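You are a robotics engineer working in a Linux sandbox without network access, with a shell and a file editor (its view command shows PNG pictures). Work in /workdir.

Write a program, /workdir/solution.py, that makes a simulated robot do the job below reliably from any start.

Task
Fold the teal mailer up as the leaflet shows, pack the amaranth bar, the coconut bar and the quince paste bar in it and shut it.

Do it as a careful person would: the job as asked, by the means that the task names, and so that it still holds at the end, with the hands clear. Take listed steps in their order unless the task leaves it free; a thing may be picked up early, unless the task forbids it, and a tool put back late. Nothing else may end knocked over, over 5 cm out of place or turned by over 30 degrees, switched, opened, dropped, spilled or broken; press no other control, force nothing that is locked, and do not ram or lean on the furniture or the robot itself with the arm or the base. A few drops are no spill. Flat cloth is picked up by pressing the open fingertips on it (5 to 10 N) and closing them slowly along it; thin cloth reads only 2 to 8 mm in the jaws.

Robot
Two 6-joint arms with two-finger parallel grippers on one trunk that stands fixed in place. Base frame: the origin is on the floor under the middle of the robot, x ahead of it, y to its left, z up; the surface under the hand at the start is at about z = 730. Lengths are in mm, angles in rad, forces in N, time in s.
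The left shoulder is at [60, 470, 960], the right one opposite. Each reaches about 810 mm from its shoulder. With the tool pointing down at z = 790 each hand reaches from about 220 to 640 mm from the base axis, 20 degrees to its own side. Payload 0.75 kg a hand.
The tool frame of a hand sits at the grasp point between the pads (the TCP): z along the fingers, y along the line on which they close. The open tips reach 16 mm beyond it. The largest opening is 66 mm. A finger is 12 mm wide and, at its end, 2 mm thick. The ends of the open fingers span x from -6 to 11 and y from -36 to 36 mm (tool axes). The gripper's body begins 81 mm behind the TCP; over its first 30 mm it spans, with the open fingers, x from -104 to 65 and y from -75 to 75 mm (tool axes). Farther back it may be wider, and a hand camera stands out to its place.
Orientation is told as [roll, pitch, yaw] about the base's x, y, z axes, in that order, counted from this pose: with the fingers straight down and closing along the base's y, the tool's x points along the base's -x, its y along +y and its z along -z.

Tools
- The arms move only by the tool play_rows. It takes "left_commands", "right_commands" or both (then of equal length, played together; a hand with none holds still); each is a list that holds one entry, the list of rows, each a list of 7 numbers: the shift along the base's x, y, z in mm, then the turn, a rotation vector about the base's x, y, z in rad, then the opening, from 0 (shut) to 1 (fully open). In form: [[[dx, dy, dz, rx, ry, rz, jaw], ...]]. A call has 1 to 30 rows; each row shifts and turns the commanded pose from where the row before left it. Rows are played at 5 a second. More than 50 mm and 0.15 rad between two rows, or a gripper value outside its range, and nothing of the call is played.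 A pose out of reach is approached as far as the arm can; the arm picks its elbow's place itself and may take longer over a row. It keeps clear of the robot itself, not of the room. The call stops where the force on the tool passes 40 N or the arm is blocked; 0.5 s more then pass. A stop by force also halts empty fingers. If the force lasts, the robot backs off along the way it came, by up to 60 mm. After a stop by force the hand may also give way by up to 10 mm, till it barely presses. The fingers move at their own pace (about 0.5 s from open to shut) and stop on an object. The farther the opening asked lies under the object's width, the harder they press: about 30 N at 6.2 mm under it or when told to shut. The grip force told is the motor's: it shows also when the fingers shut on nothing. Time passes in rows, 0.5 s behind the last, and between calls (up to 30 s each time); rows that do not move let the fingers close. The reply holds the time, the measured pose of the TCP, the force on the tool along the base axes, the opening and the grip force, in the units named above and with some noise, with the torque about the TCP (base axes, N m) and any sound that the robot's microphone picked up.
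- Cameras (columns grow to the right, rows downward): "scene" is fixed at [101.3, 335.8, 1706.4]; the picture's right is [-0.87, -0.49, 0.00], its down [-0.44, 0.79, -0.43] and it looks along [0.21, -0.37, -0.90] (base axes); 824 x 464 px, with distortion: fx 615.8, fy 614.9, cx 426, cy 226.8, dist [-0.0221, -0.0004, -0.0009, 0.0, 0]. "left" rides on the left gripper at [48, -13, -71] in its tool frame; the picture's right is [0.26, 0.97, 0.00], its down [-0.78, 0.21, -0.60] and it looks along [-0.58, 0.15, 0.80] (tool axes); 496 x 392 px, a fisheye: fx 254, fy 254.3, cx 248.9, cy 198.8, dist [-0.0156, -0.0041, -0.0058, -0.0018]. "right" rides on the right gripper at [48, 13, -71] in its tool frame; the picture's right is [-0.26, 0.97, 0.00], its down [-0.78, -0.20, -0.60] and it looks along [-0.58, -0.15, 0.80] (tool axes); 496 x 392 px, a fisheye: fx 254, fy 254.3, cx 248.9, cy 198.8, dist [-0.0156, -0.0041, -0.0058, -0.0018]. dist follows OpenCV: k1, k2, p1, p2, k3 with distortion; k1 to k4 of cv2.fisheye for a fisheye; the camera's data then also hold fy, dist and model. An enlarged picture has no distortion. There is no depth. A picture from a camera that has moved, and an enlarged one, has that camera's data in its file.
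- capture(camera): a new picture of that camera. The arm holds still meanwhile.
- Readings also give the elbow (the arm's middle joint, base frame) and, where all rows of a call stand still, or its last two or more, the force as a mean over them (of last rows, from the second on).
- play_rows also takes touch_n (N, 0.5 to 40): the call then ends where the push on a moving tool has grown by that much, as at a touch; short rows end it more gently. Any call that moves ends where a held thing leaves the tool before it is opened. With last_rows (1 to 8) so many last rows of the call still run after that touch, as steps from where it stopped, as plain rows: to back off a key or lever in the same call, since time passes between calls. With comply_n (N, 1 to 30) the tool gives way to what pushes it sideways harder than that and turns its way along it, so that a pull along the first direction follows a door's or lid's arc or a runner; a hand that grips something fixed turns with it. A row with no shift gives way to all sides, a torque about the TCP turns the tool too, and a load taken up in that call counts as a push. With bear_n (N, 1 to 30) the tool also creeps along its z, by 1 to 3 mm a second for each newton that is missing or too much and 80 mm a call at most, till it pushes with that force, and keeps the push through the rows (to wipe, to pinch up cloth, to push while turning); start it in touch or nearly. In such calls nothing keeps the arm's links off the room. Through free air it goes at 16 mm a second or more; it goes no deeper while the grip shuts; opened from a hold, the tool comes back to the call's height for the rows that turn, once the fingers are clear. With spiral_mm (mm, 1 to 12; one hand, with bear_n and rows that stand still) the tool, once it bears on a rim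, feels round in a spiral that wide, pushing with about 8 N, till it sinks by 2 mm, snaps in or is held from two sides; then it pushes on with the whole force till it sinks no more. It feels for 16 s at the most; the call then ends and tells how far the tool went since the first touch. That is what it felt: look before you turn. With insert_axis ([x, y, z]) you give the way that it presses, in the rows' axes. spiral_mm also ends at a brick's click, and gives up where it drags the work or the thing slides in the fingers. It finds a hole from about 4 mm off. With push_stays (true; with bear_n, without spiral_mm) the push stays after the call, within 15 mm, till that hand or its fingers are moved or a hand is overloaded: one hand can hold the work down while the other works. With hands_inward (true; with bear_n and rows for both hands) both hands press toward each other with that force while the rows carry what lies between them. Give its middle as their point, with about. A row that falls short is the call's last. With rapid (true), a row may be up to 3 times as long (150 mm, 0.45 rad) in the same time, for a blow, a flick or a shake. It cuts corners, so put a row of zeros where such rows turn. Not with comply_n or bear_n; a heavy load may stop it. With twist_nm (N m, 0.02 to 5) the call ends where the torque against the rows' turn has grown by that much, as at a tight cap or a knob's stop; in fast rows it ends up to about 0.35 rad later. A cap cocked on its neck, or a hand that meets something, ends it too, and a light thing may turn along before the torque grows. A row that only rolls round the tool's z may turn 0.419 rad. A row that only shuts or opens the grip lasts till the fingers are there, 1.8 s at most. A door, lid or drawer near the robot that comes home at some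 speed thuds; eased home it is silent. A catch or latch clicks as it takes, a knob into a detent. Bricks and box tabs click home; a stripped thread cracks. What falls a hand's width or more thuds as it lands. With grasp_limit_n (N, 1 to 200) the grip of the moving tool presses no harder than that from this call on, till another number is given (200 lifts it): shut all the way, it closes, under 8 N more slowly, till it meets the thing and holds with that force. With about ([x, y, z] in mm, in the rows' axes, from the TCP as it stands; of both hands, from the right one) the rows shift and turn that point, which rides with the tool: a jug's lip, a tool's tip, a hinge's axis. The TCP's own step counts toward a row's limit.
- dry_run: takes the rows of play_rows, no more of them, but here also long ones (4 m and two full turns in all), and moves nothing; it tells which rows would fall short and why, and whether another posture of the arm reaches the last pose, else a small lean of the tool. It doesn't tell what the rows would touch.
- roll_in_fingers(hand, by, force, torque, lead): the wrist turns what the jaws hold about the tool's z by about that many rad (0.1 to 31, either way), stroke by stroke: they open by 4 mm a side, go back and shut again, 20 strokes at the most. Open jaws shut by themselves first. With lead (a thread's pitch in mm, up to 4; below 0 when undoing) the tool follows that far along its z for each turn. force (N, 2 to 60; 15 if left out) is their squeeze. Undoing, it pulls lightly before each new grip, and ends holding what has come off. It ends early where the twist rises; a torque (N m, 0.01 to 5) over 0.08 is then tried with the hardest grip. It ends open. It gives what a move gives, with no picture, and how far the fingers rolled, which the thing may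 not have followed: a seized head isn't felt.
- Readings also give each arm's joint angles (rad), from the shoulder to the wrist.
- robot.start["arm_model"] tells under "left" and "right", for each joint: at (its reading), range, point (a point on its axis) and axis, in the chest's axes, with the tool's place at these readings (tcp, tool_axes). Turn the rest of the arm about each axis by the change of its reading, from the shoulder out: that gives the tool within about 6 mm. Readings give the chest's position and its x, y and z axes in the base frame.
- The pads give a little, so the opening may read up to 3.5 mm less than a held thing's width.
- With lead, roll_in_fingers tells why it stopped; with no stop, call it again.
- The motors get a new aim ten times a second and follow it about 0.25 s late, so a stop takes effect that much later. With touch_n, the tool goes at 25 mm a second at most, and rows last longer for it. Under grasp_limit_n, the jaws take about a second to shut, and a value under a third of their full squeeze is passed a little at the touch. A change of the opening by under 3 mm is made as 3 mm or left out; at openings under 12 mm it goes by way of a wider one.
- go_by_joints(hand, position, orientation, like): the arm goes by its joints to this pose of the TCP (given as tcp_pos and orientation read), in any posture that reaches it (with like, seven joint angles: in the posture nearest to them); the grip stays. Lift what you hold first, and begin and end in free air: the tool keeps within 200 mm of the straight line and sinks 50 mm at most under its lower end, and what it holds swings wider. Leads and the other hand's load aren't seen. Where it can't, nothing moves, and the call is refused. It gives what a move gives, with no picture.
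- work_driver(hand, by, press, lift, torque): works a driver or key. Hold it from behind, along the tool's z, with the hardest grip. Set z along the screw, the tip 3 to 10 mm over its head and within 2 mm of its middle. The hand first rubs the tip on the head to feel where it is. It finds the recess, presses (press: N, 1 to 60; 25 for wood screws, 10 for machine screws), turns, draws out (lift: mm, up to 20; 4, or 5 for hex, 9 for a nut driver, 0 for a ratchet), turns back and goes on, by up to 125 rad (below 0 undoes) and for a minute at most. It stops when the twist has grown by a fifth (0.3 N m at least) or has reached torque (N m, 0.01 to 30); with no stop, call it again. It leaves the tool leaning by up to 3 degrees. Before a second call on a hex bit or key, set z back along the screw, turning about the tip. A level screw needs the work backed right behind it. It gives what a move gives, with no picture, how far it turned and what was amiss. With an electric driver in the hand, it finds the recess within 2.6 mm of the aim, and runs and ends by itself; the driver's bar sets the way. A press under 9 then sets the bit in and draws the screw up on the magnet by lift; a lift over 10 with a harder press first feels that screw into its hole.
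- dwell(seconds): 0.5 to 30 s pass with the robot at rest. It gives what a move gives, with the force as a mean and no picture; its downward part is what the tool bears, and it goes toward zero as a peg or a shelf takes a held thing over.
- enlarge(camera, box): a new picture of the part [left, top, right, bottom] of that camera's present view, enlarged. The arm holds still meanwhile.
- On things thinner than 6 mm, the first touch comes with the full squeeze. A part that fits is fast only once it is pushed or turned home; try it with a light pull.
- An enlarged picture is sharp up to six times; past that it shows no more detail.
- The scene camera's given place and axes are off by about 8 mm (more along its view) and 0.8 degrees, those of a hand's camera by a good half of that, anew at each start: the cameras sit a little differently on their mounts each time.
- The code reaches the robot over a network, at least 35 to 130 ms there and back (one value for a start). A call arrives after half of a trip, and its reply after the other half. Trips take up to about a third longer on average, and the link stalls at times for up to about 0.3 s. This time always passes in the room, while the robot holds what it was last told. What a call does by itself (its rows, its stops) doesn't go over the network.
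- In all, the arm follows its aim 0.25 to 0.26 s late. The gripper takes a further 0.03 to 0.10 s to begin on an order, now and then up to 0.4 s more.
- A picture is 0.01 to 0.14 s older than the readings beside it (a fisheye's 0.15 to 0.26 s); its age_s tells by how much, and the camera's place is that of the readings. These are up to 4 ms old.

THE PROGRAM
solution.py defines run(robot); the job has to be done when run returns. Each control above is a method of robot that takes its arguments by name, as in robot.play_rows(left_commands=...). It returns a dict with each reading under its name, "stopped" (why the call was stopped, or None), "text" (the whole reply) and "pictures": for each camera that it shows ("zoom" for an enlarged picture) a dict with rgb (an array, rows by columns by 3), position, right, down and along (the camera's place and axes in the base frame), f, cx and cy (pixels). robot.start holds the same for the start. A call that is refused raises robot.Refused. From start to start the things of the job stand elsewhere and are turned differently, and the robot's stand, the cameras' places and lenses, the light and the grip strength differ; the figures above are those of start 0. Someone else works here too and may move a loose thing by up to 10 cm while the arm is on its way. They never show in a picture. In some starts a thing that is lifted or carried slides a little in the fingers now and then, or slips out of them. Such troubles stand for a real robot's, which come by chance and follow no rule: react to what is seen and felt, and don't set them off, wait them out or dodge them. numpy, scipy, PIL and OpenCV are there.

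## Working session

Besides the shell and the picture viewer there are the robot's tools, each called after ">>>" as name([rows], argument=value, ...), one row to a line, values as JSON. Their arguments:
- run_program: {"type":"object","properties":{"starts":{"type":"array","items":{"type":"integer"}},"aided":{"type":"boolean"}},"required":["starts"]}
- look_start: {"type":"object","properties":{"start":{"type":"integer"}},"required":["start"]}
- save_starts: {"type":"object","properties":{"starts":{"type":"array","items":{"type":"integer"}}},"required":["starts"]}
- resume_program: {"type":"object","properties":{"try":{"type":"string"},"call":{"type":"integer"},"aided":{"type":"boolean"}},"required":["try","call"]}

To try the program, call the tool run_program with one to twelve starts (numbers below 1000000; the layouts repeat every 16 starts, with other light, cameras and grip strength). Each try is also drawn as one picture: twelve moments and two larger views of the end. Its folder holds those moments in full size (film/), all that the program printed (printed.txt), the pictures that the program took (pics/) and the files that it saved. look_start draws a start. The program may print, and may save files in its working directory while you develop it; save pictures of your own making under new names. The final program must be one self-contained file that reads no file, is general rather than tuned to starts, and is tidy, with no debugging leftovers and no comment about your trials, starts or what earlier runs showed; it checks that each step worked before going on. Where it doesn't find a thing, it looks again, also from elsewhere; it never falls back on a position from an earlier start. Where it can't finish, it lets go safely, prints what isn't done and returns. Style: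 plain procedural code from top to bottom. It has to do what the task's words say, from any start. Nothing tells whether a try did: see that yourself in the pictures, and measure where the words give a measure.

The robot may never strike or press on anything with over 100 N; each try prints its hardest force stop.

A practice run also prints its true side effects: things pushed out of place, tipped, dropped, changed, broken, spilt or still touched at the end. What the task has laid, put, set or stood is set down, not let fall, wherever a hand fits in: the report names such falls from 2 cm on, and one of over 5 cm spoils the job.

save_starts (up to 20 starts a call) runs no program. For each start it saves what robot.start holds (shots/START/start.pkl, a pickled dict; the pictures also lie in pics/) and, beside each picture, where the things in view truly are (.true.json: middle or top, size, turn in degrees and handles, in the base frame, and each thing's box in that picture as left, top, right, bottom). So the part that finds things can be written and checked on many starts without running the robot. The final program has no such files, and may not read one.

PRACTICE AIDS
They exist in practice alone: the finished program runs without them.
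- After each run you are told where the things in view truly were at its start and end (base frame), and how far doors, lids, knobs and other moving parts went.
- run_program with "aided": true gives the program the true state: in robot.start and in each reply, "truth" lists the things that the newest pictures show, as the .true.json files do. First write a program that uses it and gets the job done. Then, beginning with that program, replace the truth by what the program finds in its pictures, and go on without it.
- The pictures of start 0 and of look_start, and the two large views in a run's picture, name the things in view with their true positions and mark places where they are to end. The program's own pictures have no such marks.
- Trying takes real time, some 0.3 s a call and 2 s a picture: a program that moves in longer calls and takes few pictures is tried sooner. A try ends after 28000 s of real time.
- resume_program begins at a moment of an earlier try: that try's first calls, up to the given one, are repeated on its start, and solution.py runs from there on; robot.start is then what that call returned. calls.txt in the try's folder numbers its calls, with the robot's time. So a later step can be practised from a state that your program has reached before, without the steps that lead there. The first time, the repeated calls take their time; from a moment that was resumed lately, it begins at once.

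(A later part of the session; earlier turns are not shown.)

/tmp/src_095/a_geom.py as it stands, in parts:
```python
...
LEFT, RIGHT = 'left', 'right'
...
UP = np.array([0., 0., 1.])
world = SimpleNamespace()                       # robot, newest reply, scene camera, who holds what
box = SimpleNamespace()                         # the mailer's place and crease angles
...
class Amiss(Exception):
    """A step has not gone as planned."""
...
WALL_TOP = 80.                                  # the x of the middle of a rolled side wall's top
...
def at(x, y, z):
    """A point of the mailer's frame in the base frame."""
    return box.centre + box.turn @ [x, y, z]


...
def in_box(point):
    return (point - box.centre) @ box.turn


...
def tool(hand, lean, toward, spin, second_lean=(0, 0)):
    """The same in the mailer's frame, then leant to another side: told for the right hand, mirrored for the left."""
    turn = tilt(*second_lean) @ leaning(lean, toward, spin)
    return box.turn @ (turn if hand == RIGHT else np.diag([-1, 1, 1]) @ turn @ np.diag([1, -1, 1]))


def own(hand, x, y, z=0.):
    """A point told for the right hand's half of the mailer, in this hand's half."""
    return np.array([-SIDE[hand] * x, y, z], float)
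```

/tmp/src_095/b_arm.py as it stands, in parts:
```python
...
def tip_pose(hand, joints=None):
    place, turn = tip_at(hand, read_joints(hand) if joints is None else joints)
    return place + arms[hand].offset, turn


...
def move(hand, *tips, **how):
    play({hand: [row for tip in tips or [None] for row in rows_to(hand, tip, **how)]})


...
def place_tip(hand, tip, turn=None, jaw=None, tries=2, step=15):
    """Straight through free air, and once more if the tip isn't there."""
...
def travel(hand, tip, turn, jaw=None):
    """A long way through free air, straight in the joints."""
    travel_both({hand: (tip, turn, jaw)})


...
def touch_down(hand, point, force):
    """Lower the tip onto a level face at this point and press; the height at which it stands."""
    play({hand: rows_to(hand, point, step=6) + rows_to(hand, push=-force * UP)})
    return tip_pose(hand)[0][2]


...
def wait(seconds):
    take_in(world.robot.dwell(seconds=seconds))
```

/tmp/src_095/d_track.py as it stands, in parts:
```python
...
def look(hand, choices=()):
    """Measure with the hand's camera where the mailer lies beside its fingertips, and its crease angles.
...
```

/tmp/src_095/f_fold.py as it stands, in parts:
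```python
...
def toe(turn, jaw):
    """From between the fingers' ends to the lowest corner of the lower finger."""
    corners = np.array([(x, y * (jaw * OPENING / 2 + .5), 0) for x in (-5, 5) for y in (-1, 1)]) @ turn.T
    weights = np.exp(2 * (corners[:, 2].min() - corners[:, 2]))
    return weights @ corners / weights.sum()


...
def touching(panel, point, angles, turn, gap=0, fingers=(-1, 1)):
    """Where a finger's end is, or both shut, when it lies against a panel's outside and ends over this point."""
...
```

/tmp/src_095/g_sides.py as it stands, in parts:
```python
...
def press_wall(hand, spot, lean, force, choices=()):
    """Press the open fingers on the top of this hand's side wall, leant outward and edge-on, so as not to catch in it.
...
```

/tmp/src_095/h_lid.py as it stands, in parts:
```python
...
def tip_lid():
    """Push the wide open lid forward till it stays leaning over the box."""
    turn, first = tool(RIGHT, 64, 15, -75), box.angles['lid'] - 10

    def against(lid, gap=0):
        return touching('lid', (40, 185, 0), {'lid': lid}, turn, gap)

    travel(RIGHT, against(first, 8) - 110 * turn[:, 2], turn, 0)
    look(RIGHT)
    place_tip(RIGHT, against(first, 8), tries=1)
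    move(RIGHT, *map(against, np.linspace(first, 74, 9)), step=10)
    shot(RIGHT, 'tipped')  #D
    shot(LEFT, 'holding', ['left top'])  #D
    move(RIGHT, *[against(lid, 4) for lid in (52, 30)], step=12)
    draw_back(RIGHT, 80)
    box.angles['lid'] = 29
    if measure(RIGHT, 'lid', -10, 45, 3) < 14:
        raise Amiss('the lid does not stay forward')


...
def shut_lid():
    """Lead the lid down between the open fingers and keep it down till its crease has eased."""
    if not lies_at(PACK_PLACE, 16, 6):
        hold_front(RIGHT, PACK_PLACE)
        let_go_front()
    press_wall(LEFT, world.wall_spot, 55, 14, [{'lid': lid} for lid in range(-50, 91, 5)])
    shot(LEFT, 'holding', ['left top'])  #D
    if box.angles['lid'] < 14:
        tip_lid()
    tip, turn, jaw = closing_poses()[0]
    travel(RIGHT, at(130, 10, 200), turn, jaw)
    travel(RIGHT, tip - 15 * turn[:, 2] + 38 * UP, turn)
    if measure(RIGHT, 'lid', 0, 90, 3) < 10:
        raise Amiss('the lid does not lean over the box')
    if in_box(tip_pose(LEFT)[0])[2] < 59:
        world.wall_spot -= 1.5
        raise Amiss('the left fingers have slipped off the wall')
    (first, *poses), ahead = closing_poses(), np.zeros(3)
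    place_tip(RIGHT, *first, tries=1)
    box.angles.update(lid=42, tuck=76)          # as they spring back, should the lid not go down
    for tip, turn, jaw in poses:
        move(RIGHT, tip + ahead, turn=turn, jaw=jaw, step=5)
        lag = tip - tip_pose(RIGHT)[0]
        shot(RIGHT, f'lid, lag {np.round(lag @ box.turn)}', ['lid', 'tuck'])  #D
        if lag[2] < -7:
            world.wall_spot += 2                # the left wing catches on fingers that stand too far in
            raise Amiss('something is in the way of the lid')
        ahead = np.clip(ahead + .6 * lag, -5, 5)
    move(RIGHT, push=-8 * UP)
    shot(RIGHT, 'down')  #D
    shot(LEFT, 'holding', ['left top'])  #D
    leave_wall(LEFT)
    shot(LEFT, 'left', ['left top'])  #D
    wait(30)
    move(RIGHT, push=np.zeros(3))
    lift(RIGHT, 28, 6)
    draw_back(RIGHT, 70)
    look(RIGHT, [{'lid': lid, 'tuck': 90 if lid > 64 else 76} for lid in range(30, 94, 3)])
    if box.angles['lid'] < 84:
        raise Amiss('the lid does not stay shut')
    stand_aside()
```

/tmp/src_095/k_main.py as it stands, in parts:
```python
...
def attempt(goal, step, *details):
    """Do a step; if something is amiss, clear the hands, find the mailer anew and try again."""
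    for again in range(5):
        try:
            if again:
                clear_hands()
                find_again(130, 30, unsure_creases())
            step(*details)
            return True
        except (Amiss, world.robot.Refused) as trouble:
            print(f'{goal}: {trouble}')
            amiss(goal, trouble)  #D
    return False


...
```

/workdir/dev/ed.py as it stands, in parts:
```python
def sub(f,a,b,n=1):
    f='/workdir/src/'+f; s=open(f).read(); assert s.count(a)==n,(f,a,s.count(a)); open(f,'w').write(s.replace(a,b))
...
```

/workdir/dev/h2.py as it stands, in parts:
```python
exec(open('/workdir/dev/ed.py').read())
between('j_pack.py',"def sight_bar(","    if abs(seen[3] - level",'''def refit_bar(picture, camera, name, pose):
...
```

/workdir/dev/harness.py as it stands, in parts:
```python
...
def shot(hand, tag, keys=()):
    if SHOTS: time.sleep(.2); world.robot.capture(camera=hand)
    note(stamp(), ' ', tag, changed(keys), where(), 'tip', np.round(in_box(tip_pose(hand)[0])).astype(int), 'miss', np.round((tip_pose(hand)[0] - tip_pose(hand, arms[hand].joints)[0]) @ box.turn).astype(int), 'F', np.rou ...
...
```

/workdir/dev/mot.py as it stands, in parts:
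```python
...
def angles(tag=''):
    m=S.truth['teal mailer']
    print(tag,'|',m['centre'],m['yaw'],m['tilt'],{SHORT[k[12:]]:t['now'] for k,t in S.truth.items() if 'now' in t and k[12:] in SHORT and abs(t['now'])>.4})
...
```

```bash
cd /workdir; sed -n 30,169p src/a_geom.py; cat dev/g6.py dev/g7.py; cat dev/harness.py
```

```text
def turn_by(vector):
    return cv2.Rodrigues(np.asarray(vector, float))[0]


def turn_of(matrix):
    return Rotation.from_matrix(matrix).as_rotvec()


def about_y(angle):
    c, s = np.cos(angle), np.sin(angle)
    return np.array([[c, 0, s], [0, 1, 0], [-s, 0, c]])


def about_z(angle):
    c, s = np.cos(angle), np.sin(angle)
    return np.array([[c, -s, 0], [s, c, 0], [0, 0, 1]])


def heading(matrix):
    return np.arctan2(matrix[1, 0], matrix[0, 0])


def inside(polygon, points):
    a, b = polygon[None], np.roll(polygon, -1, 0)[None]
    x, y = points[:, :1], points[:, 1:2]
    cut = a[..., 0] + (b[..., 0] - a[..., 0]) * (y - a[..., 1]) / (b[..., 1] - a[..., 1] + 1e-9)
    return (((a[..., 1] > y) != (b[..., 1] > y)) & (x < cut)).sum(1) % 2 == 1


# ---------------------------------------------------------------- the mailer
# The mailer's frame lies in the middle of its floor: x to the right wall, y to the lid, z up.

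HALF_CARD = 1.5
WALL_TOP = 80.                                  # the x of the middle of a rolled side wall's top


def mailer_panels():
    """Each panel's parent, a point on its crease, the crease's direction and its flat outline."""
    def mirrored(half):
        return half + [(-x, y) for x, y in half[::-1]]

    table = {
        'floor': (None, (0, 0), (0, 0), mirrored([(83.3, -51.5), (83.3, 51.5)])),
        'front': ('floor', (0, -51.5), (-1, 0), mirrored(
            [(1, -99.2), (6, -100.8), (9.4, -104.4), (11.2, -110.1), (80.3, -110.1), (80.3, -51.5)])),
        'back': ('floor', (0, 51.5), (1, 0), mirrored([(80.3, 51.5), (80.3, 110.6)])),
        'lid': ('back', (0, 110.6), (1, 0), mirrored([(72.6, 110.6), (72.6, 210)])),
        'tuck': ('lid', (0, 210), (1, 0), mirrored(
            [(67.5, 210), (67.5, 241.4), (65.9, 249.3), (61, 256.6), (54.2, 261.2), (45.7, 262.9)]))}
    for hand, side in SIDE.items():
        for name, parent, crease, outline in (
                ('outer', 'floor', 83.3,
                 [(83.3, -51.6), (89, -53), (142.4, -53), (142.4, 53), (89, 53), (83.3, 51.6)]),
                ('top', hand + ' outer', 142.4, [(142.4, -48.7), (149.2, -48.4), (149.2, 48.4), (142.4, 48.7)]),
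                ('inner', hand + ' top', 149.2, [(149.2, -48.4), (205.6, -45.5), (205.6, 45.5), (149.2, 48.4)]),
                ('front ear', 'front', 79.9,
                 [(79.9, -108), (101.8, -106.8), (127, -92.4), (127, -59), (122.8, -54.7), (79.9, -54.7)]),
                ('back ear', 'back', 79.9,
                 [(79.9, 54.7), (122.8, 54.7), (127, 59), (127, 92.4), (101.8, 106.8), (79.9, 108)]),
                ('wing', 'lid', 72.1,
                 [(72.1, 113.4), (80, 114.4), (85.8, 116.7), (96.6, 123.6), (105.8, 132.6), (114, 143),
                  (121.9, 155.6), (121.9, 186), (72.1, 204.2)])):
            table[f'{hand} {name}'] = (parent, (-side * crease, 0), (0, side),
                                       [(-side * x, y) for x, y in outline][::-side])
    return {name: SimpleNamespace(parent=parent, pivot=np.array([*pivot, 0.]), axis=np.array([*axis, 0.]),
                                  outline=np.array(outline, float))
            for name, (parent, pivot, axis, outline) in table.items()}


PANELS = mailer_panels()


def panel_frames(angles):
    """Turn and shift that bring each panel from the flat blank to its folded place."""
    frames = {None: (np.eye(3), np.zeros(3))}
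    for name, panel in PANELS.items():
        fold = turn_by(panel.axis * np.radians(angles.get(name, 0)))
        turn, shift = frames[panel.parent]
        frames[name] = (turn @ fold, turn @ (panel.pivot - fold @ panel.pivot) + shift)
    del frames[None]
    return frames


def edge_samples():
    """Points along the rims of both faces of all panels: their panel's number, place and direction."""
    found = []
    for number, panel in enumerate(PANELS.values()):
        steps = np.roll(panel.outline, -1, 0) - panel.outline
        beyond = panel.outline + steps / 2 + [.8 * unit([y, -x]) for x, y in steps]
        panel.creased = np.any([inside(other.outline, beyond) for other in PANELS.values()], 0)
        for start, step in zip(panel.outline, steps):
            count = int(np.linalg.norm(step) / 4.5)
            found += [(number, *(start + step * (i + .5) / count), face, *unit(step), 0)
                      for i in range(count) for face in (-HALF_CARD, HALF_CARD)]
    found = np.array(found)
    return found[:, 0].astype(int), found[:, 1:4], found[:, 4:7]


EDGE_PANEL, EDGE_POINT, EDGE_ALONG = edge_samples()


def at(x, y, z):
    """A point of the mailer's frame in the base frame."""
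    return box.centre + box.turn @ [x, y, z]


def table_height():
    return box.centre[2] - HALF_CARD


def in_box(point):
    return (point - box.centre) @ box.turn


def on_panel(name, point, angles=None):
    """Where a point of the flat blank is now, or would be with some crease angles changed."""
    turn, shift = panel_frames({**box.angles, **(angles or {})})[name]
    return at(*(turn @ np.asarray(point, float) + shift))


def tilt(lean, toward):
    side = np.radians(toward)
    return turn_by(np.radians(lean) * np.array([-np.sin(side), np.cos(side), 0]))


def leaning(lean, toward, spin):
    """Fingers down, the camera on the side `spin`, the wrist leant to the side `toward` (degrees)."""
    return tilt(lean, toward) @ about_z(np.radians(spin)) @ np.diag([1., -1, -1])


def tool(hand, lean, toward, spin, second_lean=(0, 0)):
    """The same in the mailer's frame, then leant to another side: told for the right hand, mirrored for the left."""
    turn = tilt(*second_lean) @ leaning(lean, toward, spin)
    return box.turn @ (turn if hand == RIGHT else np.diag([-1, 1, 1]) @ turn @ np.diag([1, -1, 1]))


def own(hand, x, y, z=0.):
    """A point told for the right hand's half of the mailer, in this hand's half."""
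    return np.array([-SIDE[hand] * x, y, z], float)
MAXAMISS = 6
def body(robot):
    global SHOTS
    SHOTS = False
    begin(robot)
    steps(0, 21)
    SHOTS = True
    steps(22)
MAXAMISS = 6
_press_wall, _touch_down, _place_tip = press_wall, touch_down, place_tip
FORCED = [1]
def press_wall(hand, lean, force, choices=()):
    if FORCED:
        FORCED.pop()
        turn = tool(hand, lean, 0, 180)
        travel(hand, at(*own(hand, 175, -20, 130)), turn, .7)
        travel(hand, at(*own(hand, 120, 4, 105)), turn)
        look(hand, choices)
        for x in (83, 85, 87):
            tip = at(*own(hand, x, 4, 60.5)) - toe(turn, 0)
            place_tip(hand, tip + 7 * UP)
            z = touch_down(hand, tip, force)
            shot(hand, f'forced {x} {z - tip[2]:.1f}')
            if z < tip[2] - 4: break
            leave_wall(hand)
        return
    _press_wall(hand, lean, force, choices)
def body(robot):
    resume(robot, '086_start211/s22')
    box.angles.update(front=89, back=89.5); box.locked.update(('front', 'back'))
    steps(22)

# ---- dev harness
import builtins, pickle, traceback, copy
np.set_printoptions(precision=1, suppress=True, linewidth=220)
_log = open('log.txt', 'w'); TRUTH = {}; REC = []; LEADLOG = []
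def note(*a): builtins.print(*a, file=_log, flush=True)
SHORT = {'back wall': 'back', 'front wall': 'front', 'lid': 'lid', 'tuck flap': 'tuck'}
for _h in SIDE:
    for _c, _d in (('outer wall', 'outer'), ('wall top', 'top'), ('inner wall', 'inner'), ('front ear', 'front ear'), ('back ear', 'back ear'), ('lid wing', 'wing')): SHORT[_h + ' ' + _c] = _h + ' ' + _d
def true_angles(): return {SHORT[k[12:]]: t['now'] for k, t in TRUTH.items() if 'now' in t and k[12:] in SHORT}
class Spy:
    def __init__(s, r, n=0):
        s.r, s.n, s.start, s.Refused = r, n, r.start, r.Refused; s.keep(r.start)
    def keep(s, r):
        for t in r.get('truth') or []: TRUTH[t['name']] = t
    def __getattr__(s, k):
        def f(**kw):
            s.n += 1; r = getattr(s.r, k)(**kw); s.keep(r)
            if k in ('capture', 'enlarge'):
                cam = kw['camera']
                try: pose = world.scene_camera if cam == 'scene' else hand_camera(cam)
                except Exception: pose = None
                REC.append(dict(n=s.n, kind=k, cam=cam, pose=pose, box=copy.deepcopy(vars(box)), truth=copy.deepcopy(TRUTH), fresh=[t['name'] for t in r.get('truth') or []], tips={h: tip_pose(h) for h in SIDE}, jaws={h: arms[h].jaw for h in SIDE}))
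            else:
                for l in r['text'].split('\n'):
                    if 'out of reach' in l or not l.startswith(('left', 'right', 'chest', 'clock', 'stops so')) and l.strip(): note('  TEXT', s.n, l[:200])
            return r
        return f
def short(a): return ' '.join(f"{''.join(w[0] for w in k.split()[:-1]).upper()}{k.split()[-1]}={v:.0f}" for k, v in a.items() if abs(v) > 1.5)
def brief(a): return ' '.join(f"{''.join(w[0] for w in k.split()[:-1]).upper()}{k.split()[-1]}={v:.0f}" for k, v in a.items())
def where():
    m = TRUTH.get('teal mailer'); return f"({m['centre'][0]:.0f},{m['centre'][1]:.0f},{m['yaw']:.0f},t{m['tilt']})" if m else ''
def changed(keys=()):
    a, told = true_angles(), vars(world).setdefault('told', {}); c = {k: v for k, v in a.items() if abs(v - told.get(k, 0)) > 1.5 or k in keys}; told.update(c); return brief(c)
def stamp(): return f'[{world.robot.n} t={world.reply["clock"]:.0f}]'
def tell(tag=''): note(stamp(), tag, f'est ({box.centre[0]:.0f},{box.centre[1]:.0f},{np.degrees(heading(box.turn)):.0f})', where(), changed())
def looked(hand, fitting, share, moved, angles):
    a = true_angles(); note(stamp(), ' look', hand[0], fitting, round(share, 2), np.round(moved).astype(int), where(), changed(), '| err', brief({k: angles.get(k, 0) - v for k, v in a.items() if abs(angles.get(k, 0) - v) > 5}))
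SHOTS = True
def shot(hand, tag, keys=()):
    if SHOTS: time.sleep(.2); world.robot.capture(camera=hand)
    note(stamp(), ' ', tag, changed(keys), where(), 'tip', np.round(in_box(tip_pose(hand)[0])).astype(int), 'miss', np.round((tip_pose(hand)[0] - tip_pose(hand, arms[hand].joints)[0]) @ box.turn).astype(int), 'F', np.round(np.array(world.reply[hand + '_ft_force']) @ box.turn).astype(int), 'w', world.reply[hand + '_width'])
def bar_true(name):
    t = TRUTH.get(name); return f"true {[round(v) for v in t['centre']]} {t['yaw']:.0f} t{t['tilt']}" if t else ''
def saw_bar(name, seen, mark): note(stamp(), ' saw', name[:3], *([np.round(seen[[0, 1, 3]]), round(np.degrees(seen[2]))] if mark else []), round(mark, 2), bar_true(name))
def bar_shot(name, tag):
    if SHOTS: time.sleep(.2); world.robot.capture(camera=LEFT)
    note(stamp(), ' ', name[:3], tag, bar_true(name), 'tip', np.round(tip_pose(LEFT)[0]), 'w', world.reply['left_width'], 'g', world.reply['left_gripper_force'], where(), changed())
class Halt(Exception): pass
MAXAMISS = 99
def amiss(goal, trouble):
    note(stamp(), 'AMISS', goal, '|', str(trouble)[:150], '| at', [f.name for f in traceback.extract_tb(trouble.__traceback__)][1:4]); world.amisses = vars(world).get('amisses', 0) + 1
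    if world.amisses > MAXAMISS: raise Halt()
def checkpoint(name):
    w = {k: v for k, v in vars(world).items() if k not in ('robot', 'reply', 'amisses')}
    pickle.dump(dict(world=w, box=vars(box), arms={h: vars(a) for h, a in arms.items()}, n=world.robot.n, truth=TRUTH), open(name + '.pkl', 'wb')); note('CHECKPOINT', name, 'after call', world.robot.n, 'clock', world.reply['clock'])
def resume(robot, path):
    d = pickle.load(open('/workdir/runs/' + path + '.pkl', 'rb')); TRUTH.update(d['truth'])
    vars(world).update(d['world']); vars(box).update(d['box'])
    for h in arms: vars(arms[h]).update(d['arms'][h])
    world.robot, world.reply = robot, robot.start; robot.n = d['n']
def steps(first=0, last=99):
    for i, step in list(enumerate(STEPS))[first:last + 1]:
        note('STEP', i, step[0])
        if not attempt(*step): return note('FAILED', i)
        checkpoint(f's{i + 1}')
    note('END', stamp(), where(), short(true_angles()))
def run(robot):
    try: body(Spy(robot))
    except Halt: note('HALTED')
    except Exception: note(traceback.format_exc())
    finally: pickle.dump(REC, open('rec.pkl', 'wb'))
import os
START = int(os.getcwd().split('start')[-1].split('_')[0])
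def cheat():
    m = TRUTH['teal mailer']; box.centre = np.array([*m['centre'][:2], box.centre[2]]); box.turn = about_z(np.radians(m['yaw'])); box.angles = {k: v for k, v in true_angles().items() if abs(v) > 1.5}
```

```bash
cd /workdir; grep -n "def toe" -A14 src/*.py | cut -d- -f3- | cut -c1-140; grep -n "def touching" -A12 src/*.py | cut -c1-160; grep -n "leave_wall\|wall_spot\|WALL_TOP" src/*.py; sed -n 95,283p src/d_track.py
```

```text
src/f_fold.py:5:def toe(turn, jaw):
    """From between the fingers' ends to the lowest corner of the lower finger."""
    corners = np.array([(x, y * (jaw * OPENING / 2 + .5), 0) for x in (-5, 5) for y in (-1, 1)]) @ turn.T
    weights = np.exp(2 * (corners[:, 2].min() - corners[:, 2]))
    return weights @ corners / weights.sum()


def hold(hand, spot, turn, force):
    """Press the shut fingertips on a flat part of the mailer."""
    travel(hand, at(*own(hand, *spot)) - 95 * turn[:, 2], turn, 0)
    look(hand)
    point = at(*own(hand, *spot, HALF_CARD))
    place_tip(hand, point - 9 * turn[:, 2], tries=1)
    touch_down(hand, point - toe(turn, 0), force)


src/f_fold.py:27:def toe_to_edge(hand, panel, edge, force):
    """Set the lower finger on the table outside an edge and slide it in till it pushes on the edge."""
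    arm, out = arms[hand], box.turn @ np.cross(UP, PANELS[panel].axis)
    reach, foot = toe(arm.turn, arm.jaw), np.array([*on_panel(panel, edge)[:2], table_height()])
    place_tip(hand, foot + 8 * out + 8 * UP - reach)
    arm.offset = arm.offset + (foot[2] - reach[2] - touch_down(hand, foot + 8 * out - reach, 2.5)) * UP
    play({hand: rows_to(hand, push=-6 * UP) + rows_to(hand, foot - reach, push=-2.5 * out - 6 * UP, step=4)
          + rows_to(hand, push=-force * out - 6 * UP)})


def prise(hand, creases, panel, edge, top, force):
    """Push on a flat panel's edge and carry it up; once it has slipped off, it stays a little raised."""
    toe_to_edge(hand, panel, edge, force)
    reach, rows = toe(arms[hand].turn, arms[hand].jaw), []
    for part in np.linspace(0, 1, 7)[1:]:
src/f_fold.py:71:def touching(panel, point, angles, turn, gap=0, fingers=(-1, 1)):
src/f_fold.py-72-    """Where a finger's end is, or both shut, when it lies against a panel's outside and ends over this point."""
src/f_fold.py-73-    edges = np.array([(x, side * y, -up) for up in range(0, 64, 3) for side in fingers
src/f_fold.py-74-                      for x in (-5 - .339 * up, 5 + .209 * up) for y in (.088 * up, 1 + .408 * up)])
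src/f_fold.py-75-    edges = edges @ turn.T @ box.turn @ panel_frames({**box.angles, **angles})[panel][0] + point
src/f_fold.py-76-    over = edges[inside(PANELS[panel].outline, edges), 2]
src/f_fold.py-77-    return on_panel(panel, point - (over.max(initial=0) + HALF_CARD + gap) * UP, angles)
src/f_fold.py-78-
src/f_fold.py-79-
src/f_fold.py-80-# ---------------------------------------------------------------- the tuck flap, the front and the back
src/f_fold.py-81-
src/f_fold.py-82-SPRING_BACK = .62                               # how much of a farther bend stays in a crease
src/f_fold.py-83-
src/a_geom.py:64:WALL_TOP = 80.                                  # the x of the middle of a rolled side wall's top
src/d_track.py:223:    world.bar_points, world.wall_spot = np.zeros((0, 3)), WALL_TOP
src/g_sides.py:232:            press_wall(hand, WALL_TOP, 40, 18)
src/g_sides.py:234:            leave_wall(hand)
src/g_sides.py:285:        leave_wall(hand)
src/g_sides.py:289:def leave_wall(hand):
src/h_lid.py:108:    press_wall(LEFT, world.wall_spot, 55, 14, [{'lid': lid} for lid in range(-50, 91, 5)])
src/h_lid.py:118:        world.wall_spot -= 1.5
src/h_lid.py:128:            world.wall_spot += 2                # the left wing catches on fingers that stand too far in
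src/h_lid.py:134:    leave_wall(LEFT)


def best_choice(picture, camera, angles, choices):
    """The crease angles, as they are or changed by the choice that the picture supports best."""
    return max([{**angles, **choice} for choice in ({}, *choices)],
               key=lambda angles: support(picture, camera, angles, -.5))


def find_again(radius, turn, creases=()):
    """Find the mailer with the scene camera: it may be so many mm and degrees off, and these creases at any angle."""
    picture = spot_mailer(np.arange(-turn, turn + 1, 3), radius, 25, creases)[0]
    seen = in_box_frame(world.scene_camera)
    for names in (creases, ()):
        seen, angles = fit_outline(picture, seen, box.angles, (6, 6, .01, 1e-5, 1e-5, .05), doubts())[:2]
        for name in names:
            marks = {angle: support(picture, seen, {**angles, name: angle}, 0) - .3 * abs(angle - angles[name])
                     for angle in (angles[name], *range(-50, 111, 5))}
            marks[angles[name]] += 10
            angles[name] = box.angles[name] = max(marks, key=marks.get)
    set_box_by(seen, world.scene_camera)
    if creases: tell('found again ' + brief({name: box.angles[name] for name in creases}))  #D


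def hand_view(hand):
    """A picture from the hand's camera at rest, and where that camera is thought to be."""
    time.sleep(.25)
    picture = world.robot.capture(camera=hand)['pictures'][hand]
    if not hasattr(arms[hand], 'mount'):
        arms[hand].mount = measure_mount(hand, picture)
    hiding = hiding_parts(hand)
    if hand == LEFT and world.carried:
        tip, turn = tip_pose(hand)
        level = about_z(heading(turn))
        hiding.append(tip + np.array([(x, y, z) for x in (-54, 54) for y in (-21, 21) for z in (-8, 15)]) @ level.T)
    return prepare(picture, hand, hand_camera(hand), hiding), hand_camera(hand)


def hand_camera(hand):
    (tip, turn), mount = tip_pose(hand), arms[hand].mount
    return tip + turn @ (mount[0] - TIP), turn @ mount[1]


def tip_by_camera(hand, camera):
    mount = arms[hand].mount
    turn = camera[1] @ mount[1].T
    return camera[0] - turn @ (mount[0] - TIP), turn


def sighting_misses(hand, sightings, errors):
    misses = [errors / ERROR_SPREAD]
    for joints, seen_tip, seen_turn in sightings:
        tip, turn = tip_at(hand, joints, errors)
        misses += [(tip - seen_tip) / 1.5, turn_of(turn @ seen_turn.T) / .008]
    return np.concatenate(misses)


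def outline_fits(picture, seen, tip, choices):
    """Fits of the outline in a hand's picture, the likeliest first: as things are thought to lie; with the mailer,
    then its creases, sought in a wider range; and from close by, since print on the card can pass for its edge."""
    def fit(seen, angles, **how):
        def once(angles):
            return fit_outline(picture, seen, angles, (4, 4, 2, .012, .012, .025), doubts(), pivot=tip, **how)

        return once(best_choice(picture, *once(angles)[:2], choices) if choices else angles)

    yield fit(seen, box.angles)
    for far, loose in ((15, .1), (6, 12)):
        yield fit(*fit_outline(picture, seen, box.angles, (far, far, 2, .005, .005, far / 200), doubts(loose),
                               reaches=(26, 20, 14), pivot=tip)[:2])
    for shift in (0, 5, -5):
        yield fit((seen[0] + (0, shift, 0), seen[1]), box.angles, reaches=(4, 3, 2, 1.5))


def look(hand, choices=()):
    """Measure with the hand's camera where the mailer lies beside its fingertips, and its crease angles.

    `choices` lists what some of these angles may be. Gives the picture."""
    arms[hand].offset = np.zeros(3)
    picture, camera = hand_view(hand)
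    tip, fits = in_box(tip_pose(hand)[0]), []
    for fit in outline_fits(picture, in_box_frame(camera), tip, choices):
        fits.append(fit)
        looked(hand, *fit[2:], tip_by_camera(hand, fit[0])[0] - tip, fit[1])  #D
        if fit[3] > .75:
            break
    seen, angles, fitting, share = max(fits, key=lambda fit: fit[2] * fit[3])
    if fitting < 20 or share < .55:
        raise Amiss(f'the {hand} camera does not see the mailer as it should lie')
    box.angles, box.turn = angles, about_z(heading(camera[1] @ seen[1].T))
    shift = tip_pose(hand)[0] - at(*tip_by_camera(hand, seen)[0])
    box.centre, arms[hand].offset = box.centre + shift * [1, 1, 0], -shift * UP
    return picture


def measure(hand, crease, low, high, step=4):
    box.angles.setdefault(crease, 0)
    look(hand, [{crease: angle} for angle in range(low, high + 1, step)])
    return box.angles[crease]


# ---------------------------------------------------------------- getting ready

def aside(hand, x=350, y=290):
    return np.array([x, y * SIDE[hand] - 30, 960.])


def stand_aside(*hands):
    travel_both({hand: (aside(hand), DOWN, None) for hand in hands or SIDE})


def places_out_of_view(hand):
    """Where a hand can wait for a scene picture, first the places in which its arm hides least of the work."""
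    work = np.array([(x, y, TABLE) for x in range(240, 601, 20) for y in range(-260, 161, 20)])

    def hidden_share(tip):
        parts = arm_parts(hand, tip, DOWN, joints_for(hand, tip, DOWN), OPENING)
        free = prepare(dict(world.scene_picture), 'scene', world.scene_camera, parts)['free']
        return np.mean(sample(free, project(world.scene_picture, work, world.scene_camera)[None]) < 9999)

    places = [aside(hand), aside(hand, 410, 470), aside(hand, 370, 640), aside(hand, 280, 740)]
    return sorted(places, key=lambda tip: max(hidden_share(tip), .15))


def begin(robot):
    world.robot, world.reply = robot, robot.start
    world.clicks = world.misses = 0
    world.holder = world.carried = world.last_taken = None
    world.casts, world.set_on, world.packed = {}, {}, []
    world.bar_points, world.wall_spot = np.zeros((0, 3)), WALL_TOP
    world.scene_picture = robot.start['pictures']['scene']
    world.scene_camera = told_camera(world.scene_picture)
    box.centre, box.turn, box.angles = np.array([*TABLE_MIDDLE, TABLE + HALF_CARD]), np.eye(3), {}
    box.rolled_over, box.locked = set(), set()
    for hand, arm in arms.items():
        arm.errors, arm.offset = np.zeros(12), np.zeros(3)
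        arm.extra_leads = np.zeros((2, 6)) + [0, -.0066, .001, .001, -.001, 0]
        arm.jaw, arm.turn, arm.waiting_places = .95, DOWN, places_out_of_view(hand)
        command_outright(hand, joints_for(hand, aside(hand), DOWN))


def find_blank():
    """Find the flat blank in the scene picture; gives that camera's pose in the blank's frame."""
    box.centre = np.array([*TABLE_MIDDLE, box.centre[2]])
    picture, quality = spot_mailer(np.arange(0, 360, 4), 500, 40)
    if quality < .35:
        for arm in arms.values():               # for the next look the arms wait elsewhere
            arm.waiting_places.append(arm.waiting_places.pop(0))
        raise Amiss('the flat mailer is not to be seen')
    seen = in_box_frame(world.scene_camera)
    seen = fit_outline(picture, seen, {}, (20, 20, 12, .005, .005, .05), reaches=(20, 14, 9, 6))[0]
    return fit_outline(picture, seen, {}, (20, 20, 12, .012, .012, .05))[0]


def survey():
    """Look at the flat blank from several poses; that gives its place, the arms' errors and the scene camera's."""
    scene_seen, sightings = find_blank(), {hand: [] for hand in SIDE}
    middle = np.array([np.clip(box.centre[0], 330, 380), np.clip(box.centre[1], -110, -40), box.centre[2]])
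    for hand, side in SIDE.items():
        for place, lean, spin in (((40, 70, 150), 18, 0), ((10, 20, 100), 35, -55), ((60, 50, 110), 25, 35)):
            travel(hand, middle + np.multiply(place, (1, side, 1)), leaning(lean, 100 * side, 180 + spin * side))
            picture, camera = hand_view(hand)
            centre, turn = search_mailer(picture, camera, np.radians(np.arange(-10, 11, 2.5)), 70)[:2]
            seen = (camera[0] - centre) @ turn, turn.T @ camera[1]
            seen = fit_outline(picture, seen, {}, (15, 15, 12, .06, .06, .06), reaches=(25, 18, 12, 8))[0]
            seen, _, fitting, share = fit_outline(picture, seen, {}, (15, 15, 12, .06, .06, .06))
            if fitting >= 50 and share >= .6:
                sightings[hand].append((read_joints(hand), *tip_by_camera(hand, seen)))
        stand_aside(hand)
        if not sightings[hand]:
            raise Amiss(f'the {hand} camera does not see the mailer')
    before, after = (project(world.scene_picture, EDGE_POINT, seen) for seen in (scene_seen, find_blank()))
    note('survey moved px', np.abs(after - before).max().round(2))  #D
    if np.abs(after - before).max() > 3:
        raise Amiss('the mailer has moved meanwhile')

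    def placed(x, hand):
        return [(joints, x[:3] + about_z(x[3]) @ tip, about_z(x[3]) @ turn) for joints, tip, turn in sightings[hand]]

    def misses(x):
        return np.concatenate([[(x[2] - TABLE - HALF_CARD) / 3]] + [
            sighting_misses(hand, placed(x, hand), errors) for hand, errors in zip(SIDE, x[4:].reshape(2, -1))])

    x = least_squares(misses, np.r_[box.centre, heading(box.turn), np.zeros(24)], loss='soft_l1',
                      x_scale=np.r_[5, 5, 5, .02, ERROR_SPREAD, ERROR_SPREAD]).x
    box.centre, box.turn = x[:3], about_z(x[3])
    world.scene_camera = at(*scene_seen[0]), box.turn @ scene_seen[1]
    for hand, errors in zip(SIDE, x[4:].reshape(2, -1)):
        arms[hand].errors = errors
```

```bash
cd /workdir; python3 - <<'EOF'
exec(open('/workdir/dev/ed.py').read())
sub('g_sides.py', "press_wall(hand, WALL_TOP, 40, 18)", "press_wall(hand, WALL_TOP, 4, 40, 18)")
s=open('/workdir/src/g_sides.py').read()
i=s.index('def press_wall(')
s=s[:i]+'''def press_wall(hand, across, along, lean, force, choices=()):
    """Press the open fingers on the top of this hand's side wall, leant outward and edge-on, so as not to catch in it.

    If they give way to its outer edge or slide down its outside, they are set farther in."""
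    turn = tool(hand, lean, 0, 180)
    travel(hand, at(*own(hand, 175, -20, 130)), turn, .75)
    for x in (across, across - 2, across - 4):
        travel(hand, at(*own(hand, 120, along, 105)), turn)
        look(hand, choices)
        tip = at(*own(hand, x, along, 60.5)) - toe(turn, 0)
        place_tip(hand, tip + 7 * UP)
        shot(hand, 'over')  #D
        sunk = tip[2] - touch_down(hand, tip, force)
        given = (tip_pose(hand)[0] - tip) @ box.turn @ own(hand, 1, 0)
        shot(hand, f'touched x {x} sunk {sunk:.1f} given {given:.1f}', [hand + ' top'])  #D
        if sunk < 4 and x + given < max(across, WALL_TOP) + 3:
            return
        leave_wall(hand)
    raise Amiss(f'the {hand} wall does not bear the fingers')


def leave_wall(hand):
    move(hand, push=np.zeros(3))
    along = in_box(tip_pose(hand)[0])[1]
    move(hand, at(*own(hand, 92, along, 80)), at(*own(hand, 150, -10, 125)), step=12)
'''
open('/workdir/src/g_sides.py','w').write(s)
sub('h_lid.py', '''    """Push the wide open lid forward till it stays leaning over the box."""
    turn, first = tool(RIGHT, 64, 15, -75), box.angles['lid'] - 10

    def against(lid, gap=0):
        return touching('lid', (40, 185, 0), {'lid': lid}, turn, gap)

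    travel(RIGHT, against(first, 8) - 110 * turn[:, 2], turn, 0)
    look(RIGHT)
    place_tip(RIGHT, against(first, 8), tries=1)
    move(RIGHT, *map(against, np.linspace(first, 74, 9)), step=10)
    shot(RIGHT, 'tipped')  #D
    shot(LEFT, 'holding', ['left top'])  #D
    move(RIGHT, *[against(lid, 4) for lid in (52, 30)], step=12)
''', '''    """Push the wide open lid forward till it stays leaning over the box.

    The fingers slide toward its crease meanwhile, so that their drag holds the box down."""
    turn, first = tool(RIGHT, 64, 15, -75), box.angles['lid'] - 10

    def against(lid, spot, gap=0):
        return touching('lid', (40, spot, 0), {'lid': lid}, turn, gap)

    travel(RIGHT, against(first, 195, 8) - 110 * turn[:, 2], turn, 0)
    look(RIGHT)
    place_tip(RIGHT, against(first, 195, 8), tries=1)
    move(RIGHT, *[against(*stop) for stop in np.linspace((first, 195), (76, 168), 9)], step=10)
    shot(RIGHT, 'tipped', ['lid', 'left wing'])  #D
    shot(LEFT, 'holding', ['left top'])  #D
    move(RIGHT, *[against(lid, 168, 4) for lid in (52, 30)], step=12)
''')
sub('h_lid.py', "press_wall(LEFT, world.wall_spot, 55, 14,", "press_wall(LEFT, world.wall_spot, -12, 55, 14,")
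sub('h_lid.py', '''    shot(LEFT, 'holding', ['left top'])  #D
    if box.angles['lid'] < 14:''', '''    if box.angles['lid'] < 14:''')
sub('h_lid.py', '''    for tip, turn, jaw in poses:
        move(RIGHT, tip + ahead''', '''    for number, (tip, turn, jaw) in enumerate(poses):
        if number == len(poses) - 2:            # the tuck flap is in, and the lid's edge comes down by the left fingers
            shot(LEFT, 'holding', ['left top'])  #D
            leave_wall(LEFT)
        move(RIGHT, tip + ahead''')
sub('h_lid.py', '''    shot(LEFT, 'holding', ['left top'])  #D
    leave_wall(LEFT)
    shot(LEFT, 'left', ['left top'])  #D
    wait(30)''', '''    wait(30)''')
sub('k_main.py', 'for again in range(5):', 'for again in range(7):')
EOF
sed -n 55,150p src/h_lid.py; sh dev/mk.sh g6; awk 'length>120' src/*.py | grep -v '#D' | head
```

```text
    stand_aside(RIGHT)


def tip_lid():
    """Push the wide open lid forward till it stays leaning over the box.

    The fingers slide toward its crease meanwhile, so that their drag holds the box down."""
    turn, first = tool(RIGHT, 64, 15, -75), box.angles['lid'] - 10

    def against(lid, spot, gap=0):
        return touching('lid', (40, spot, 0), {'lid': lid}, turn, gap)

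    travel(RIGHT, against(first, 195, 8) - 110 * turn[:, 2], turn, 0)
    look(RIGHT)
    place_tip(RIGHT, against(first, 195, 8), tries=1)
    move(RIGHT, *[against(*stop) for stop in np.linspace((first, 195), (76, 168), 9)], step=10)
    shot(RIGHT, 'tipped', ['lid', 'left wing'])  #D
    shot(LEFT, 'holding', ['left top'])  #D
    move(RIGHT, *[against(lid, 168, 4) for lid in (52, 30)], step=12)
    draw_back(RIGHT, 80)
    box.angles['lid'] = 29
    if measure(RIGHT, 'lid', -10, 45, 3) < 14:
        raise Amiss('the lid does not stay forward')


def astride_lid(lid, tuck, wider=0):
    """The pose with one finger's end on the lid and the other's on the tuck flap."""
    angles = {'lid': lid, 'tuck': tuck}
    back, front = (on_panel(name, (10, y, -HALF_CARD), angles) for name, y in (('lid', 176), ('tuck', 235)))
    span = (back - front) @ box.turn
    width, slope = np.linalg.norm(span) + wider, np.degrees(np.arctan2(span[2], span[1]))
    turn = tool(RIGHT, np.interp(lid, [30, 70], [28, 6]), 0, 0, (slope, -90))
    return back + turn[:, 1] * width / 2, turn, min(width / OPENING, 1)


def on_lid(lid):
    """The pose with one finger's end on the lid and the other well outside the front wall."""
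    turn = tool(RIGHT, 6, 0, 0, (9, -90))
    return on_panel('lid', (10, 176, -HALF_CARD), {'lid': lid}) + turn[:, 1] * 29, turn, 58 / OPENING


def closing_poses():
    """From just over the lid as it stands: bend the tuck flap in, lead it behind the front wall, press the lid down."""
    lid, tuck = box.angles['lid'], box.angles['tuck']
    if lid > 64:
        return [on_lid(angle) for angle in (lid - 6, 82, 90)]
    stops = [*np.linspace((lid, tuck), (46, 119), 4)[1:], (55, 119), (63, 119), (70, 116)]
    return [astride_lid(lid, tuck, 8), *[astride_lid(*stop) for stop in stops], *map(on_lid, (75, 83, 90))]


def shut_lid():
    """Lead the lid down between the open fingers and keep it down till its crease has eased."""
    if not lies_at(PACK_PLACE, 16, 6):
        hold_front(RIGHT, PACK_PLACE)
        let_go_front()
    press_wall(LEFT, world.wall_spot, -12, 55, 14, [{'lid': lid} for lid in range(-50, 91, 5)])
    if box.angles['lid'] < 14:
        tip_lid()
    tip, turn, jaw = closing_poses()[0]
    travel(RIGHT, at(130, 10, 200), turn, jaw)
    travel(RIGHT, tip - 15 * turn[:, 2] + 38 * UP, turn)
    if measure(RIGHT, 'lid', 0, 90, 3) < 10:
        raise Amiss('the lid does not lean over the box')
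    if in_box(tip_pose(LEFT)[0])[2] < 59:
        world.wall_spot -= 1.5
        raise Amiss('the left fingers have slipped off the wall')
    (first, *poses), ahead = closing_poses(), np.zeros(3)
    place_tip(RIGHT, *first, tries=1)
    box.angles.update(lid=42, tuck=76)          # as they spring back, should the lid not go down
    for number, (tip, turn, jaw) in enumerate(poses):
        if number == len(poses) - 2:            # the tuck flap is in, and the lid's edge comes down by the left fingers
            shot(LEFT, 'holding', ['left top'])  #D
            leave_wall(LEFT)
        move(RIGHT, tip + ahead, turn=turn, jaw=jaw, step=5)
        lag = tip - tip_pose(RIGHT)[0]
        shot(RIGHT, f'lid, lag {np.round(lag @ box.turn)}', ['lid', 'tuck'])  #D
        if lag[2] < -7:
            world.wall_spot += 2                # the left wing catches on fingers that stand too far in
            raise Amiss('something is in the way of the lid')
        ahead = np.clip(ahead + .6 * lag, -5, 5)
    move(RIGHT, push=-8 * UP)
    shot(RIGHT, 'down')  #D
    wait(30)
    move(RIGHT, push=np.zeros(3))
    lift(RIGHT, 28, 6)
    draw_back(RIGHT, 70)
    look(RIGHT, [{'lid': lid, 'tuck': 90 if lid > 64 else 76} for lid in range(30, 94, 3)])
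    if box.angles['lid'] < 84:
        raise Amiss('the lid does not stay shut')
    stand_aside()
```

>>> run_program(starts=[241,244,250,214,202,174,227,211,189,229,236,235], aided=true)

```text
start 241: the program ran to its end; ended at 1413 s after 651 calls; force stops 0; side effects: none; picture: runs/096_start241/film.png
truly, at the start (base frame, mm): teal mailer middle [412.0, -172.0, 731.0], turned -144.0 degrees; amaranth bar middle [414.0, 88.0, 738.0], turned -7.0 degrees; teal mailer inside top [414.0, -175.0, 733.0], turned -144.0 degrees; coconut bar middle [298.0, 120.0, 738.0], turned 11.0 degrees; quince paste bar middle [559.0, 105.0, 738.0], turned -37.0 degrees; teal mailer right back ear middle [376.0, -296.0, 731.0], turned to 0.0 degrees (shut 90.0, open 0.0); teal mailer back wall middle [459.0, -238.0, 731.0], turned to -0.0 degrees (shut 90.0, open 0.0); teal mailer right outer wall middle [320.0, -238.0, 731.0], turned to -0.0 degrees (shut 90.0, open 0.0); teal mailer right lid wing middle [430.0, -357.0, 731.0], turned to 0.0 degrees (shut 90.0, open 0.0); teal mailer right wall top middle [294.0, -257.0, 731.0], turned to -0.0 degrees (shut 90.0, open 0.0); teal mailer lid middle [506.0, -302.0, 731.0], turned to -0.0 degrees (shut 90.0, open 0.0); teal mailer left front ear middle [448.0, -47.0, 731.0], turned to -0.0 degrees (shut 90.0, open 0.0); teal mailer right inner wall middle [268.0, -276.0, 731.0], turned to -0.0 degrees (shut 90.0, open 0.0); teal mailer right front ear middle [282.0, -167.0, 731.0], turned to -0.0 degrees (shut 90.0, open 0.0); teal mailer front wall middle [365.0, -106.0, 731.0], turned to 0.0 degrees (shut 90.0, open 0.0); teal mailer left back ear middle [542.0, -176.0, 731.0], turned to 0.0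 degrees (shut 90.0, open 0.0)
truly, at the end (base frame, mm): teal mailer middle [375.0, -35.0, 731.0], turned -90.0 degrees; amaranth bar middle [374.0, -40.0, 773.0], turned -90.0 degrees; teal mailer inside top [379.0, -35.0, 733.0], turned -90.0 degrees; coconut bar middle [373.0, -41.0, 741.0], turned -90.0 degrees; quince paste bar middle [374.0, -39.0, 757.0], turned -90.0 degrees; folded t-shirt middle [383.0, -485.0, 761.0], turned -89.0 degrees; teal mailer right wall top middle [375.0, -115.0, 791.0], turned to 83.5 degrees (shut 90.0, open 0.0); teal mailer left wall top middle [375.0, 45.0, 791.0], turned to 83.3 degrees (shut 90.0, open 0.0); folded t-shirt middle [375.0, -493.0, 740.0], turned -91.0 degrees; teal mailer right outer wall middle [375.0, -118.0, 761.0], turned to 89.6 degrees (shut 90.0, open 0.0); teal mailer right front ear middle [345.0, -115.0, 760.0], turned to 89.4 degrees (shut 90.0, open 0.0); teal mailer right inner wall middle [375.0, -111.0, 763.0], turned to 95.8 degrees (shut 90.0, open 0.0); teal mailer right lid wing middle [376.0, -104.0, 767.0], turned to 97.2 degrees (shut 90.0, open 0.0); teal mailer left outer wall middle [375.0, 49.0, 761.0], turned to 89.6 degrees (shut 90.0, open 0.0); teal mailer right back ear middle [403.0, -115.0, 759.0], turned to 89.5 degrees (shut 90.0, open 0.0); teal mailer left front ear middle [345.0, 45.0, 760.0], turned to 89.4 degrees (shut 90.0, open 0.0)
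truly, parts that move: teal mailer right back ear turns from 90 (shut) to 0 (open) degrees: 0 at the start, -1.1 to 151.9 on the way, 89.5 at the end; teal mailer back wall turns from 90 (shut) to 0 (open) degrees: -0 at the start, -0 to 95 on the way, 91.3 at the end; teal mailer right outer wall turns from 90 (shut) to 0 (open) degrees: -0 at the start, -0 to 90.5 on the way, 89.6 at the end; teal mailer right lid wing turns from 90 (shut) to 0 (open) degrees: 0 at the start, 0 to 162.7 on the way, 97.2 at the end; teal mailer right wall top turns from 90 (shut) to 0 (open) degrees: -0 at the start, -0.1 to 98.5 on the way, 83.5 at the end; teal mailer lid turns from 90 (shut) to 0 (open) degrees: -0 at the start, -81.9 to 91.4 on the way, 91.3 at the end; teal mailer left front ear turns from 90 (shut) to 0 (open) degrees: -0 at the start, -7.5 to 148.1 on the way, 89.4 at the end; teal mailer right inner wall turns from 90 (shut) to 0 (open) degrees: -0 at the start, -0 to 109.1 on the way, 95.8 at the end

start 244: the program ran to its end; ended at 1243 s after 572 calls; force stops 0; side effects: none; picture: runs/096_start244/film.png
truly, at the start (base frame, mm): teal mailer middle [347.0, -99.0, 731.0], turned -66.0 degrees; amaranth bar middle [437.0, 149.0, 738.0], turned -96.0 degrees; teal mailer inside top [350.0, -97.0, 733.0], turned -66.0 degrees; coconut bar middle [350.0, 193.0, 738.0], turned 164.0 degrees; quince paste bar middle [604.0, 192.0, 738.0], turned -162.0 degrees; teal mailer back wall middle [421.0, -66.0, 731.0], turned to -0.0 degrees (shut 90.0, open 0.0); teal mailer right back ear middle [461.0, -160.0, 731.0], turned to 0.0 degrees (shut 90.0, open 0.0); teal mailer right outer wall middle [393.0, -202.0, 731.0],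 turned to -0.0 degrees (shut 90.0, open 0.0); teal mailer right wall top middle [406.0, -232.0, 731.0], turned to -0.0 degrees (shut 90.0, open 0.0); teal mailer front wall middle [273.0, -131.0, 731.0], turned to 0.0 degrees (shut 90.0, open 0.0); teal mailer right front ear middle [315.0, -224.0, 731.0], turned to -0.0 degrees (shut 90.0, open 0.0); teal mailer lid middle [493.0, -34.0, 731.0], turned to -0.0 degrees (shut 90.0, open 0.0); teal mailer right lid wing middle [532.0, -119.0, 731.0], turned to 0.0 degrees (shut 90.0, open 0.0); teal mailer right inner wall middle [419.0, -261.0, 731.0], turned to -0.0 degrees (shut 90.0, open 0.0); teal mailer left back ear middle [378.0, 27.0, 731.0], turned to 0.0 degrees (shut 90.0, open 0.0); teal mailer left outer wall middle [301.0, 5.0, 731.0], turned to -0.0 degrees (shut 90.0, open 0.0)
truly, at the end (base frame, mm): teal mailer middle [370.0, -39.0, 731.0], turned -91.0 degrees; amaranth bar middle [370.0, -45.0, 773.0], turned -91.0 degrees; teal mailer inside top [374.0, -39.0, 733.0], turned -91.0 degrees; coconut bar middle [366.0, -46.0, 741.0], turned 89.0 degrees; quince paste bar middle [369.0, -46.0, 757.0], turned 89.0 degrees; folded t-shirt middle [383.0, -435.0, 761.0], turned -89.0 degrees; folded t-shirt middle [375.0, -443.0, 740.0], turned -91.0 degrees; teal mailer right wall top middle [368.0, -119.0, 791.0], turned to 82.6 degrees (shut 90.0, open 0.0); teal mailer left wall top middle [372.0, 41.0, 790.0], turned to 94.6 degrees (shut 90.0, open 0.0); teal mailer right outer wall middle [368.0, -122.0, 761.0], turned to 89.6 degrees (shut 90.0, open 0.0); teal mailer right front ear middle [339.0, -118.0, 760.0], turned to 89.4 degrees (shut 90.0, open 0.0); teal mailer right inner wall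 middle [369.0, -115.0, 763.0], turned to 96.7 degrees (shut 90.0, open 0.0); teal mailer right lid wing middle [370.0, -109.0, 767.0], turned to 96.0 degrees (shut 90.0, open 0.0); teal mailer right back ear middle [397.0, -120.0, 759.0], turned to 89.5 degrees (shut 90.0, open 0.0); teal mailer left outer wall middle [372.0, 45.0, 761.0], turned to 89.6 degrees (shut 90.0, open 0.0); teal mailer left front ear middle [342.0, 42.0, 760.0], turned to 89.4 degrees (shut 90.0, open 0.0)
truly, parts that move: teal mailer back wall turns from 90 (shut) to 0 (open) degrees: -0 at the start, -0 to 94 on the way, 91 at the end; teal mailer right back ear turns from 90 (shut) to 0 (open) degrees: 0 at the start, -1.1 to 146.5 on the way, 89.5 at the end; teal mailer right outer wall turns from 90 (shut) to 0 (open) degrees: -0 at the start, -0 to 90.5 on the way, 89.6 at the end; teal mailer right wall top turns from 90 (shut) to 0 (open) degrees: -0 at the start, -0.6 to 98.2 on the way, 82.6 at the end; teal mailer front wall turns from 90 (shut) to 0 (open) degrees: 0 at the start, 0 to 138.7 on the way, 89.1 at the end; teal mailer right front ear turns from 90 (shut) to 0 (open) degrees: -0 at the start, -8.2 to 145.4 on the way, 89.4 at the end; teal mailer lid turns from 90 (shut) to 0 (open) degrees: -0 at the start, -82.6 to 91.4 on the way, 91.3 at the end; teal mailer right lid wing turns from 90 (shut) to 0 (open) degrees: 0 at the start, 0 to 160.6 on the way, 96 at the end

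start 250: the program ran to its end; ended at 1319 s after 653 calls; force stops 0; side effects: none; picture: runs/096_start250/film.png
truly, at the start (base frame, mm): teal mailer middle [424.0, -62.0, 731.0], turned 160.0 degrees; amaranth bar middle [550.0, 112.0, 738.0], turned -71.0 degrees; teal mailer inside top [423.0, -66.0, 733.0], turned 160.0 degrees; coconut bar middle [402.0, 129.0, 738.0], turned 141.0 degrees; quince paste bar middle [631.0, 82.0, 738.0], turned 107.0 degrees; teal mailer right front ear middle [356.0, 48.0, 731.0], turned to -0.0 degrees (shut 90.0, open 0.0); teal mailer front wall middle [452.0, 13.0, 731.0], turned to 0.0 degrees (shut 90.0, open 0.0); teal mailer right wall top middle [288.0, -12.0, 731.0], turned to -0.0 degrees (shut 90.0, open 0.0); teal mailer right outer wall middle [318.0, -23.0, 731.0], turned to -0.0 degrees (shut 90.0, open 0.0); teal mailer right inner wall middle [258.0, -1.0, 731.0], turned to -0.0 degrees (shut 90.0, open 0.0); teal mailer right back ear middle [301.0, -102.0, 731.0], turned to 0.0 degrees (shut 90.0, open 0.0); teal mailer right lid wing middle [281.0, -181.0, 731.0], turned to 0.0 degrees (shut 90.0, open 0.0); teal mailer left front ear middle [548.0, -23.0, 731.0], turned to -0.0 degrees (shut 90.0, open 0.0); teal mailer back wall middle [397.0, -139.0, 731.0], turned to -0.0 degrees (shut 90.0, open 0.0); teal mailer lid middle [369.0, -213.0, 731.0], turned to -0.0 degrees (shut 90.0, open 0.0); teal mailer tuck flap middle [343.0, -284.0, 731.0], turned to -0.0 degrees (shut 90.0, open 0.0)
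truly, at the end (base frame, mm): teal mailer middle [368.0, -37.0, 731.0], turned -89.0 degrees; amaranth bar middle [365.0, -43.0, 757.0], turned -88.0 degrees; teal mailer inside top [372.0, -37.0, 733.0], turned -89.0 degrees; coconut bar middle [368.0, -45.0, 741.0], turned 91.0 degrees; quince paste bar middle [366.0, -44.0, 773.0], turned 91.0 degrees; folded t-shirt middle [383.0, -485.0, 761.0], turned -89.0 degrees; teal mailer right wall top middle [369.0, -117.0, 791.0], turned to 84.0 degrees (shut 90.0, open 0.0); teal mailer left wall top middle [367.0, 43.0, 791.0], turned to 84.0 degrees (shut 90.0, open 0.0); teal mailer right outer wall middle [369.0, -120.0, 761.0], turned to 89.6 degrees (shut 90.0, open 0.0); folded t-shirt middle [375.0, -493.0, 740.0], turned -91.0 degrees; teal mailer right front ear middle [339.0, -117.0, 760.0], turned to 89.4 degrees (shut 90.0, open 0.0); teal mailer right inner wall middle [369.0, -113.0, 763.0], turned to 95.3 degrees (shut 90.0, open 0.0); teal mailer right lid wing middle [370.0, -107.0, 767.0], turned to 94.5 degrees (shut 90.0, open 0.0); teal mailer right back ear middle [397.0, -117.0, 759.0], turned to 89.5 degrees (shut 90.0, open 0.0); teal mailer left outer wall middle [367.0, 47.0, 761.0], turned to 89.6 degrees (shut 90.0, open 0.0); teal mailer left front ear middle [338.0, 43.0, 760.0], turned to 89.4 degrees (shut 90.0, open 0.0)
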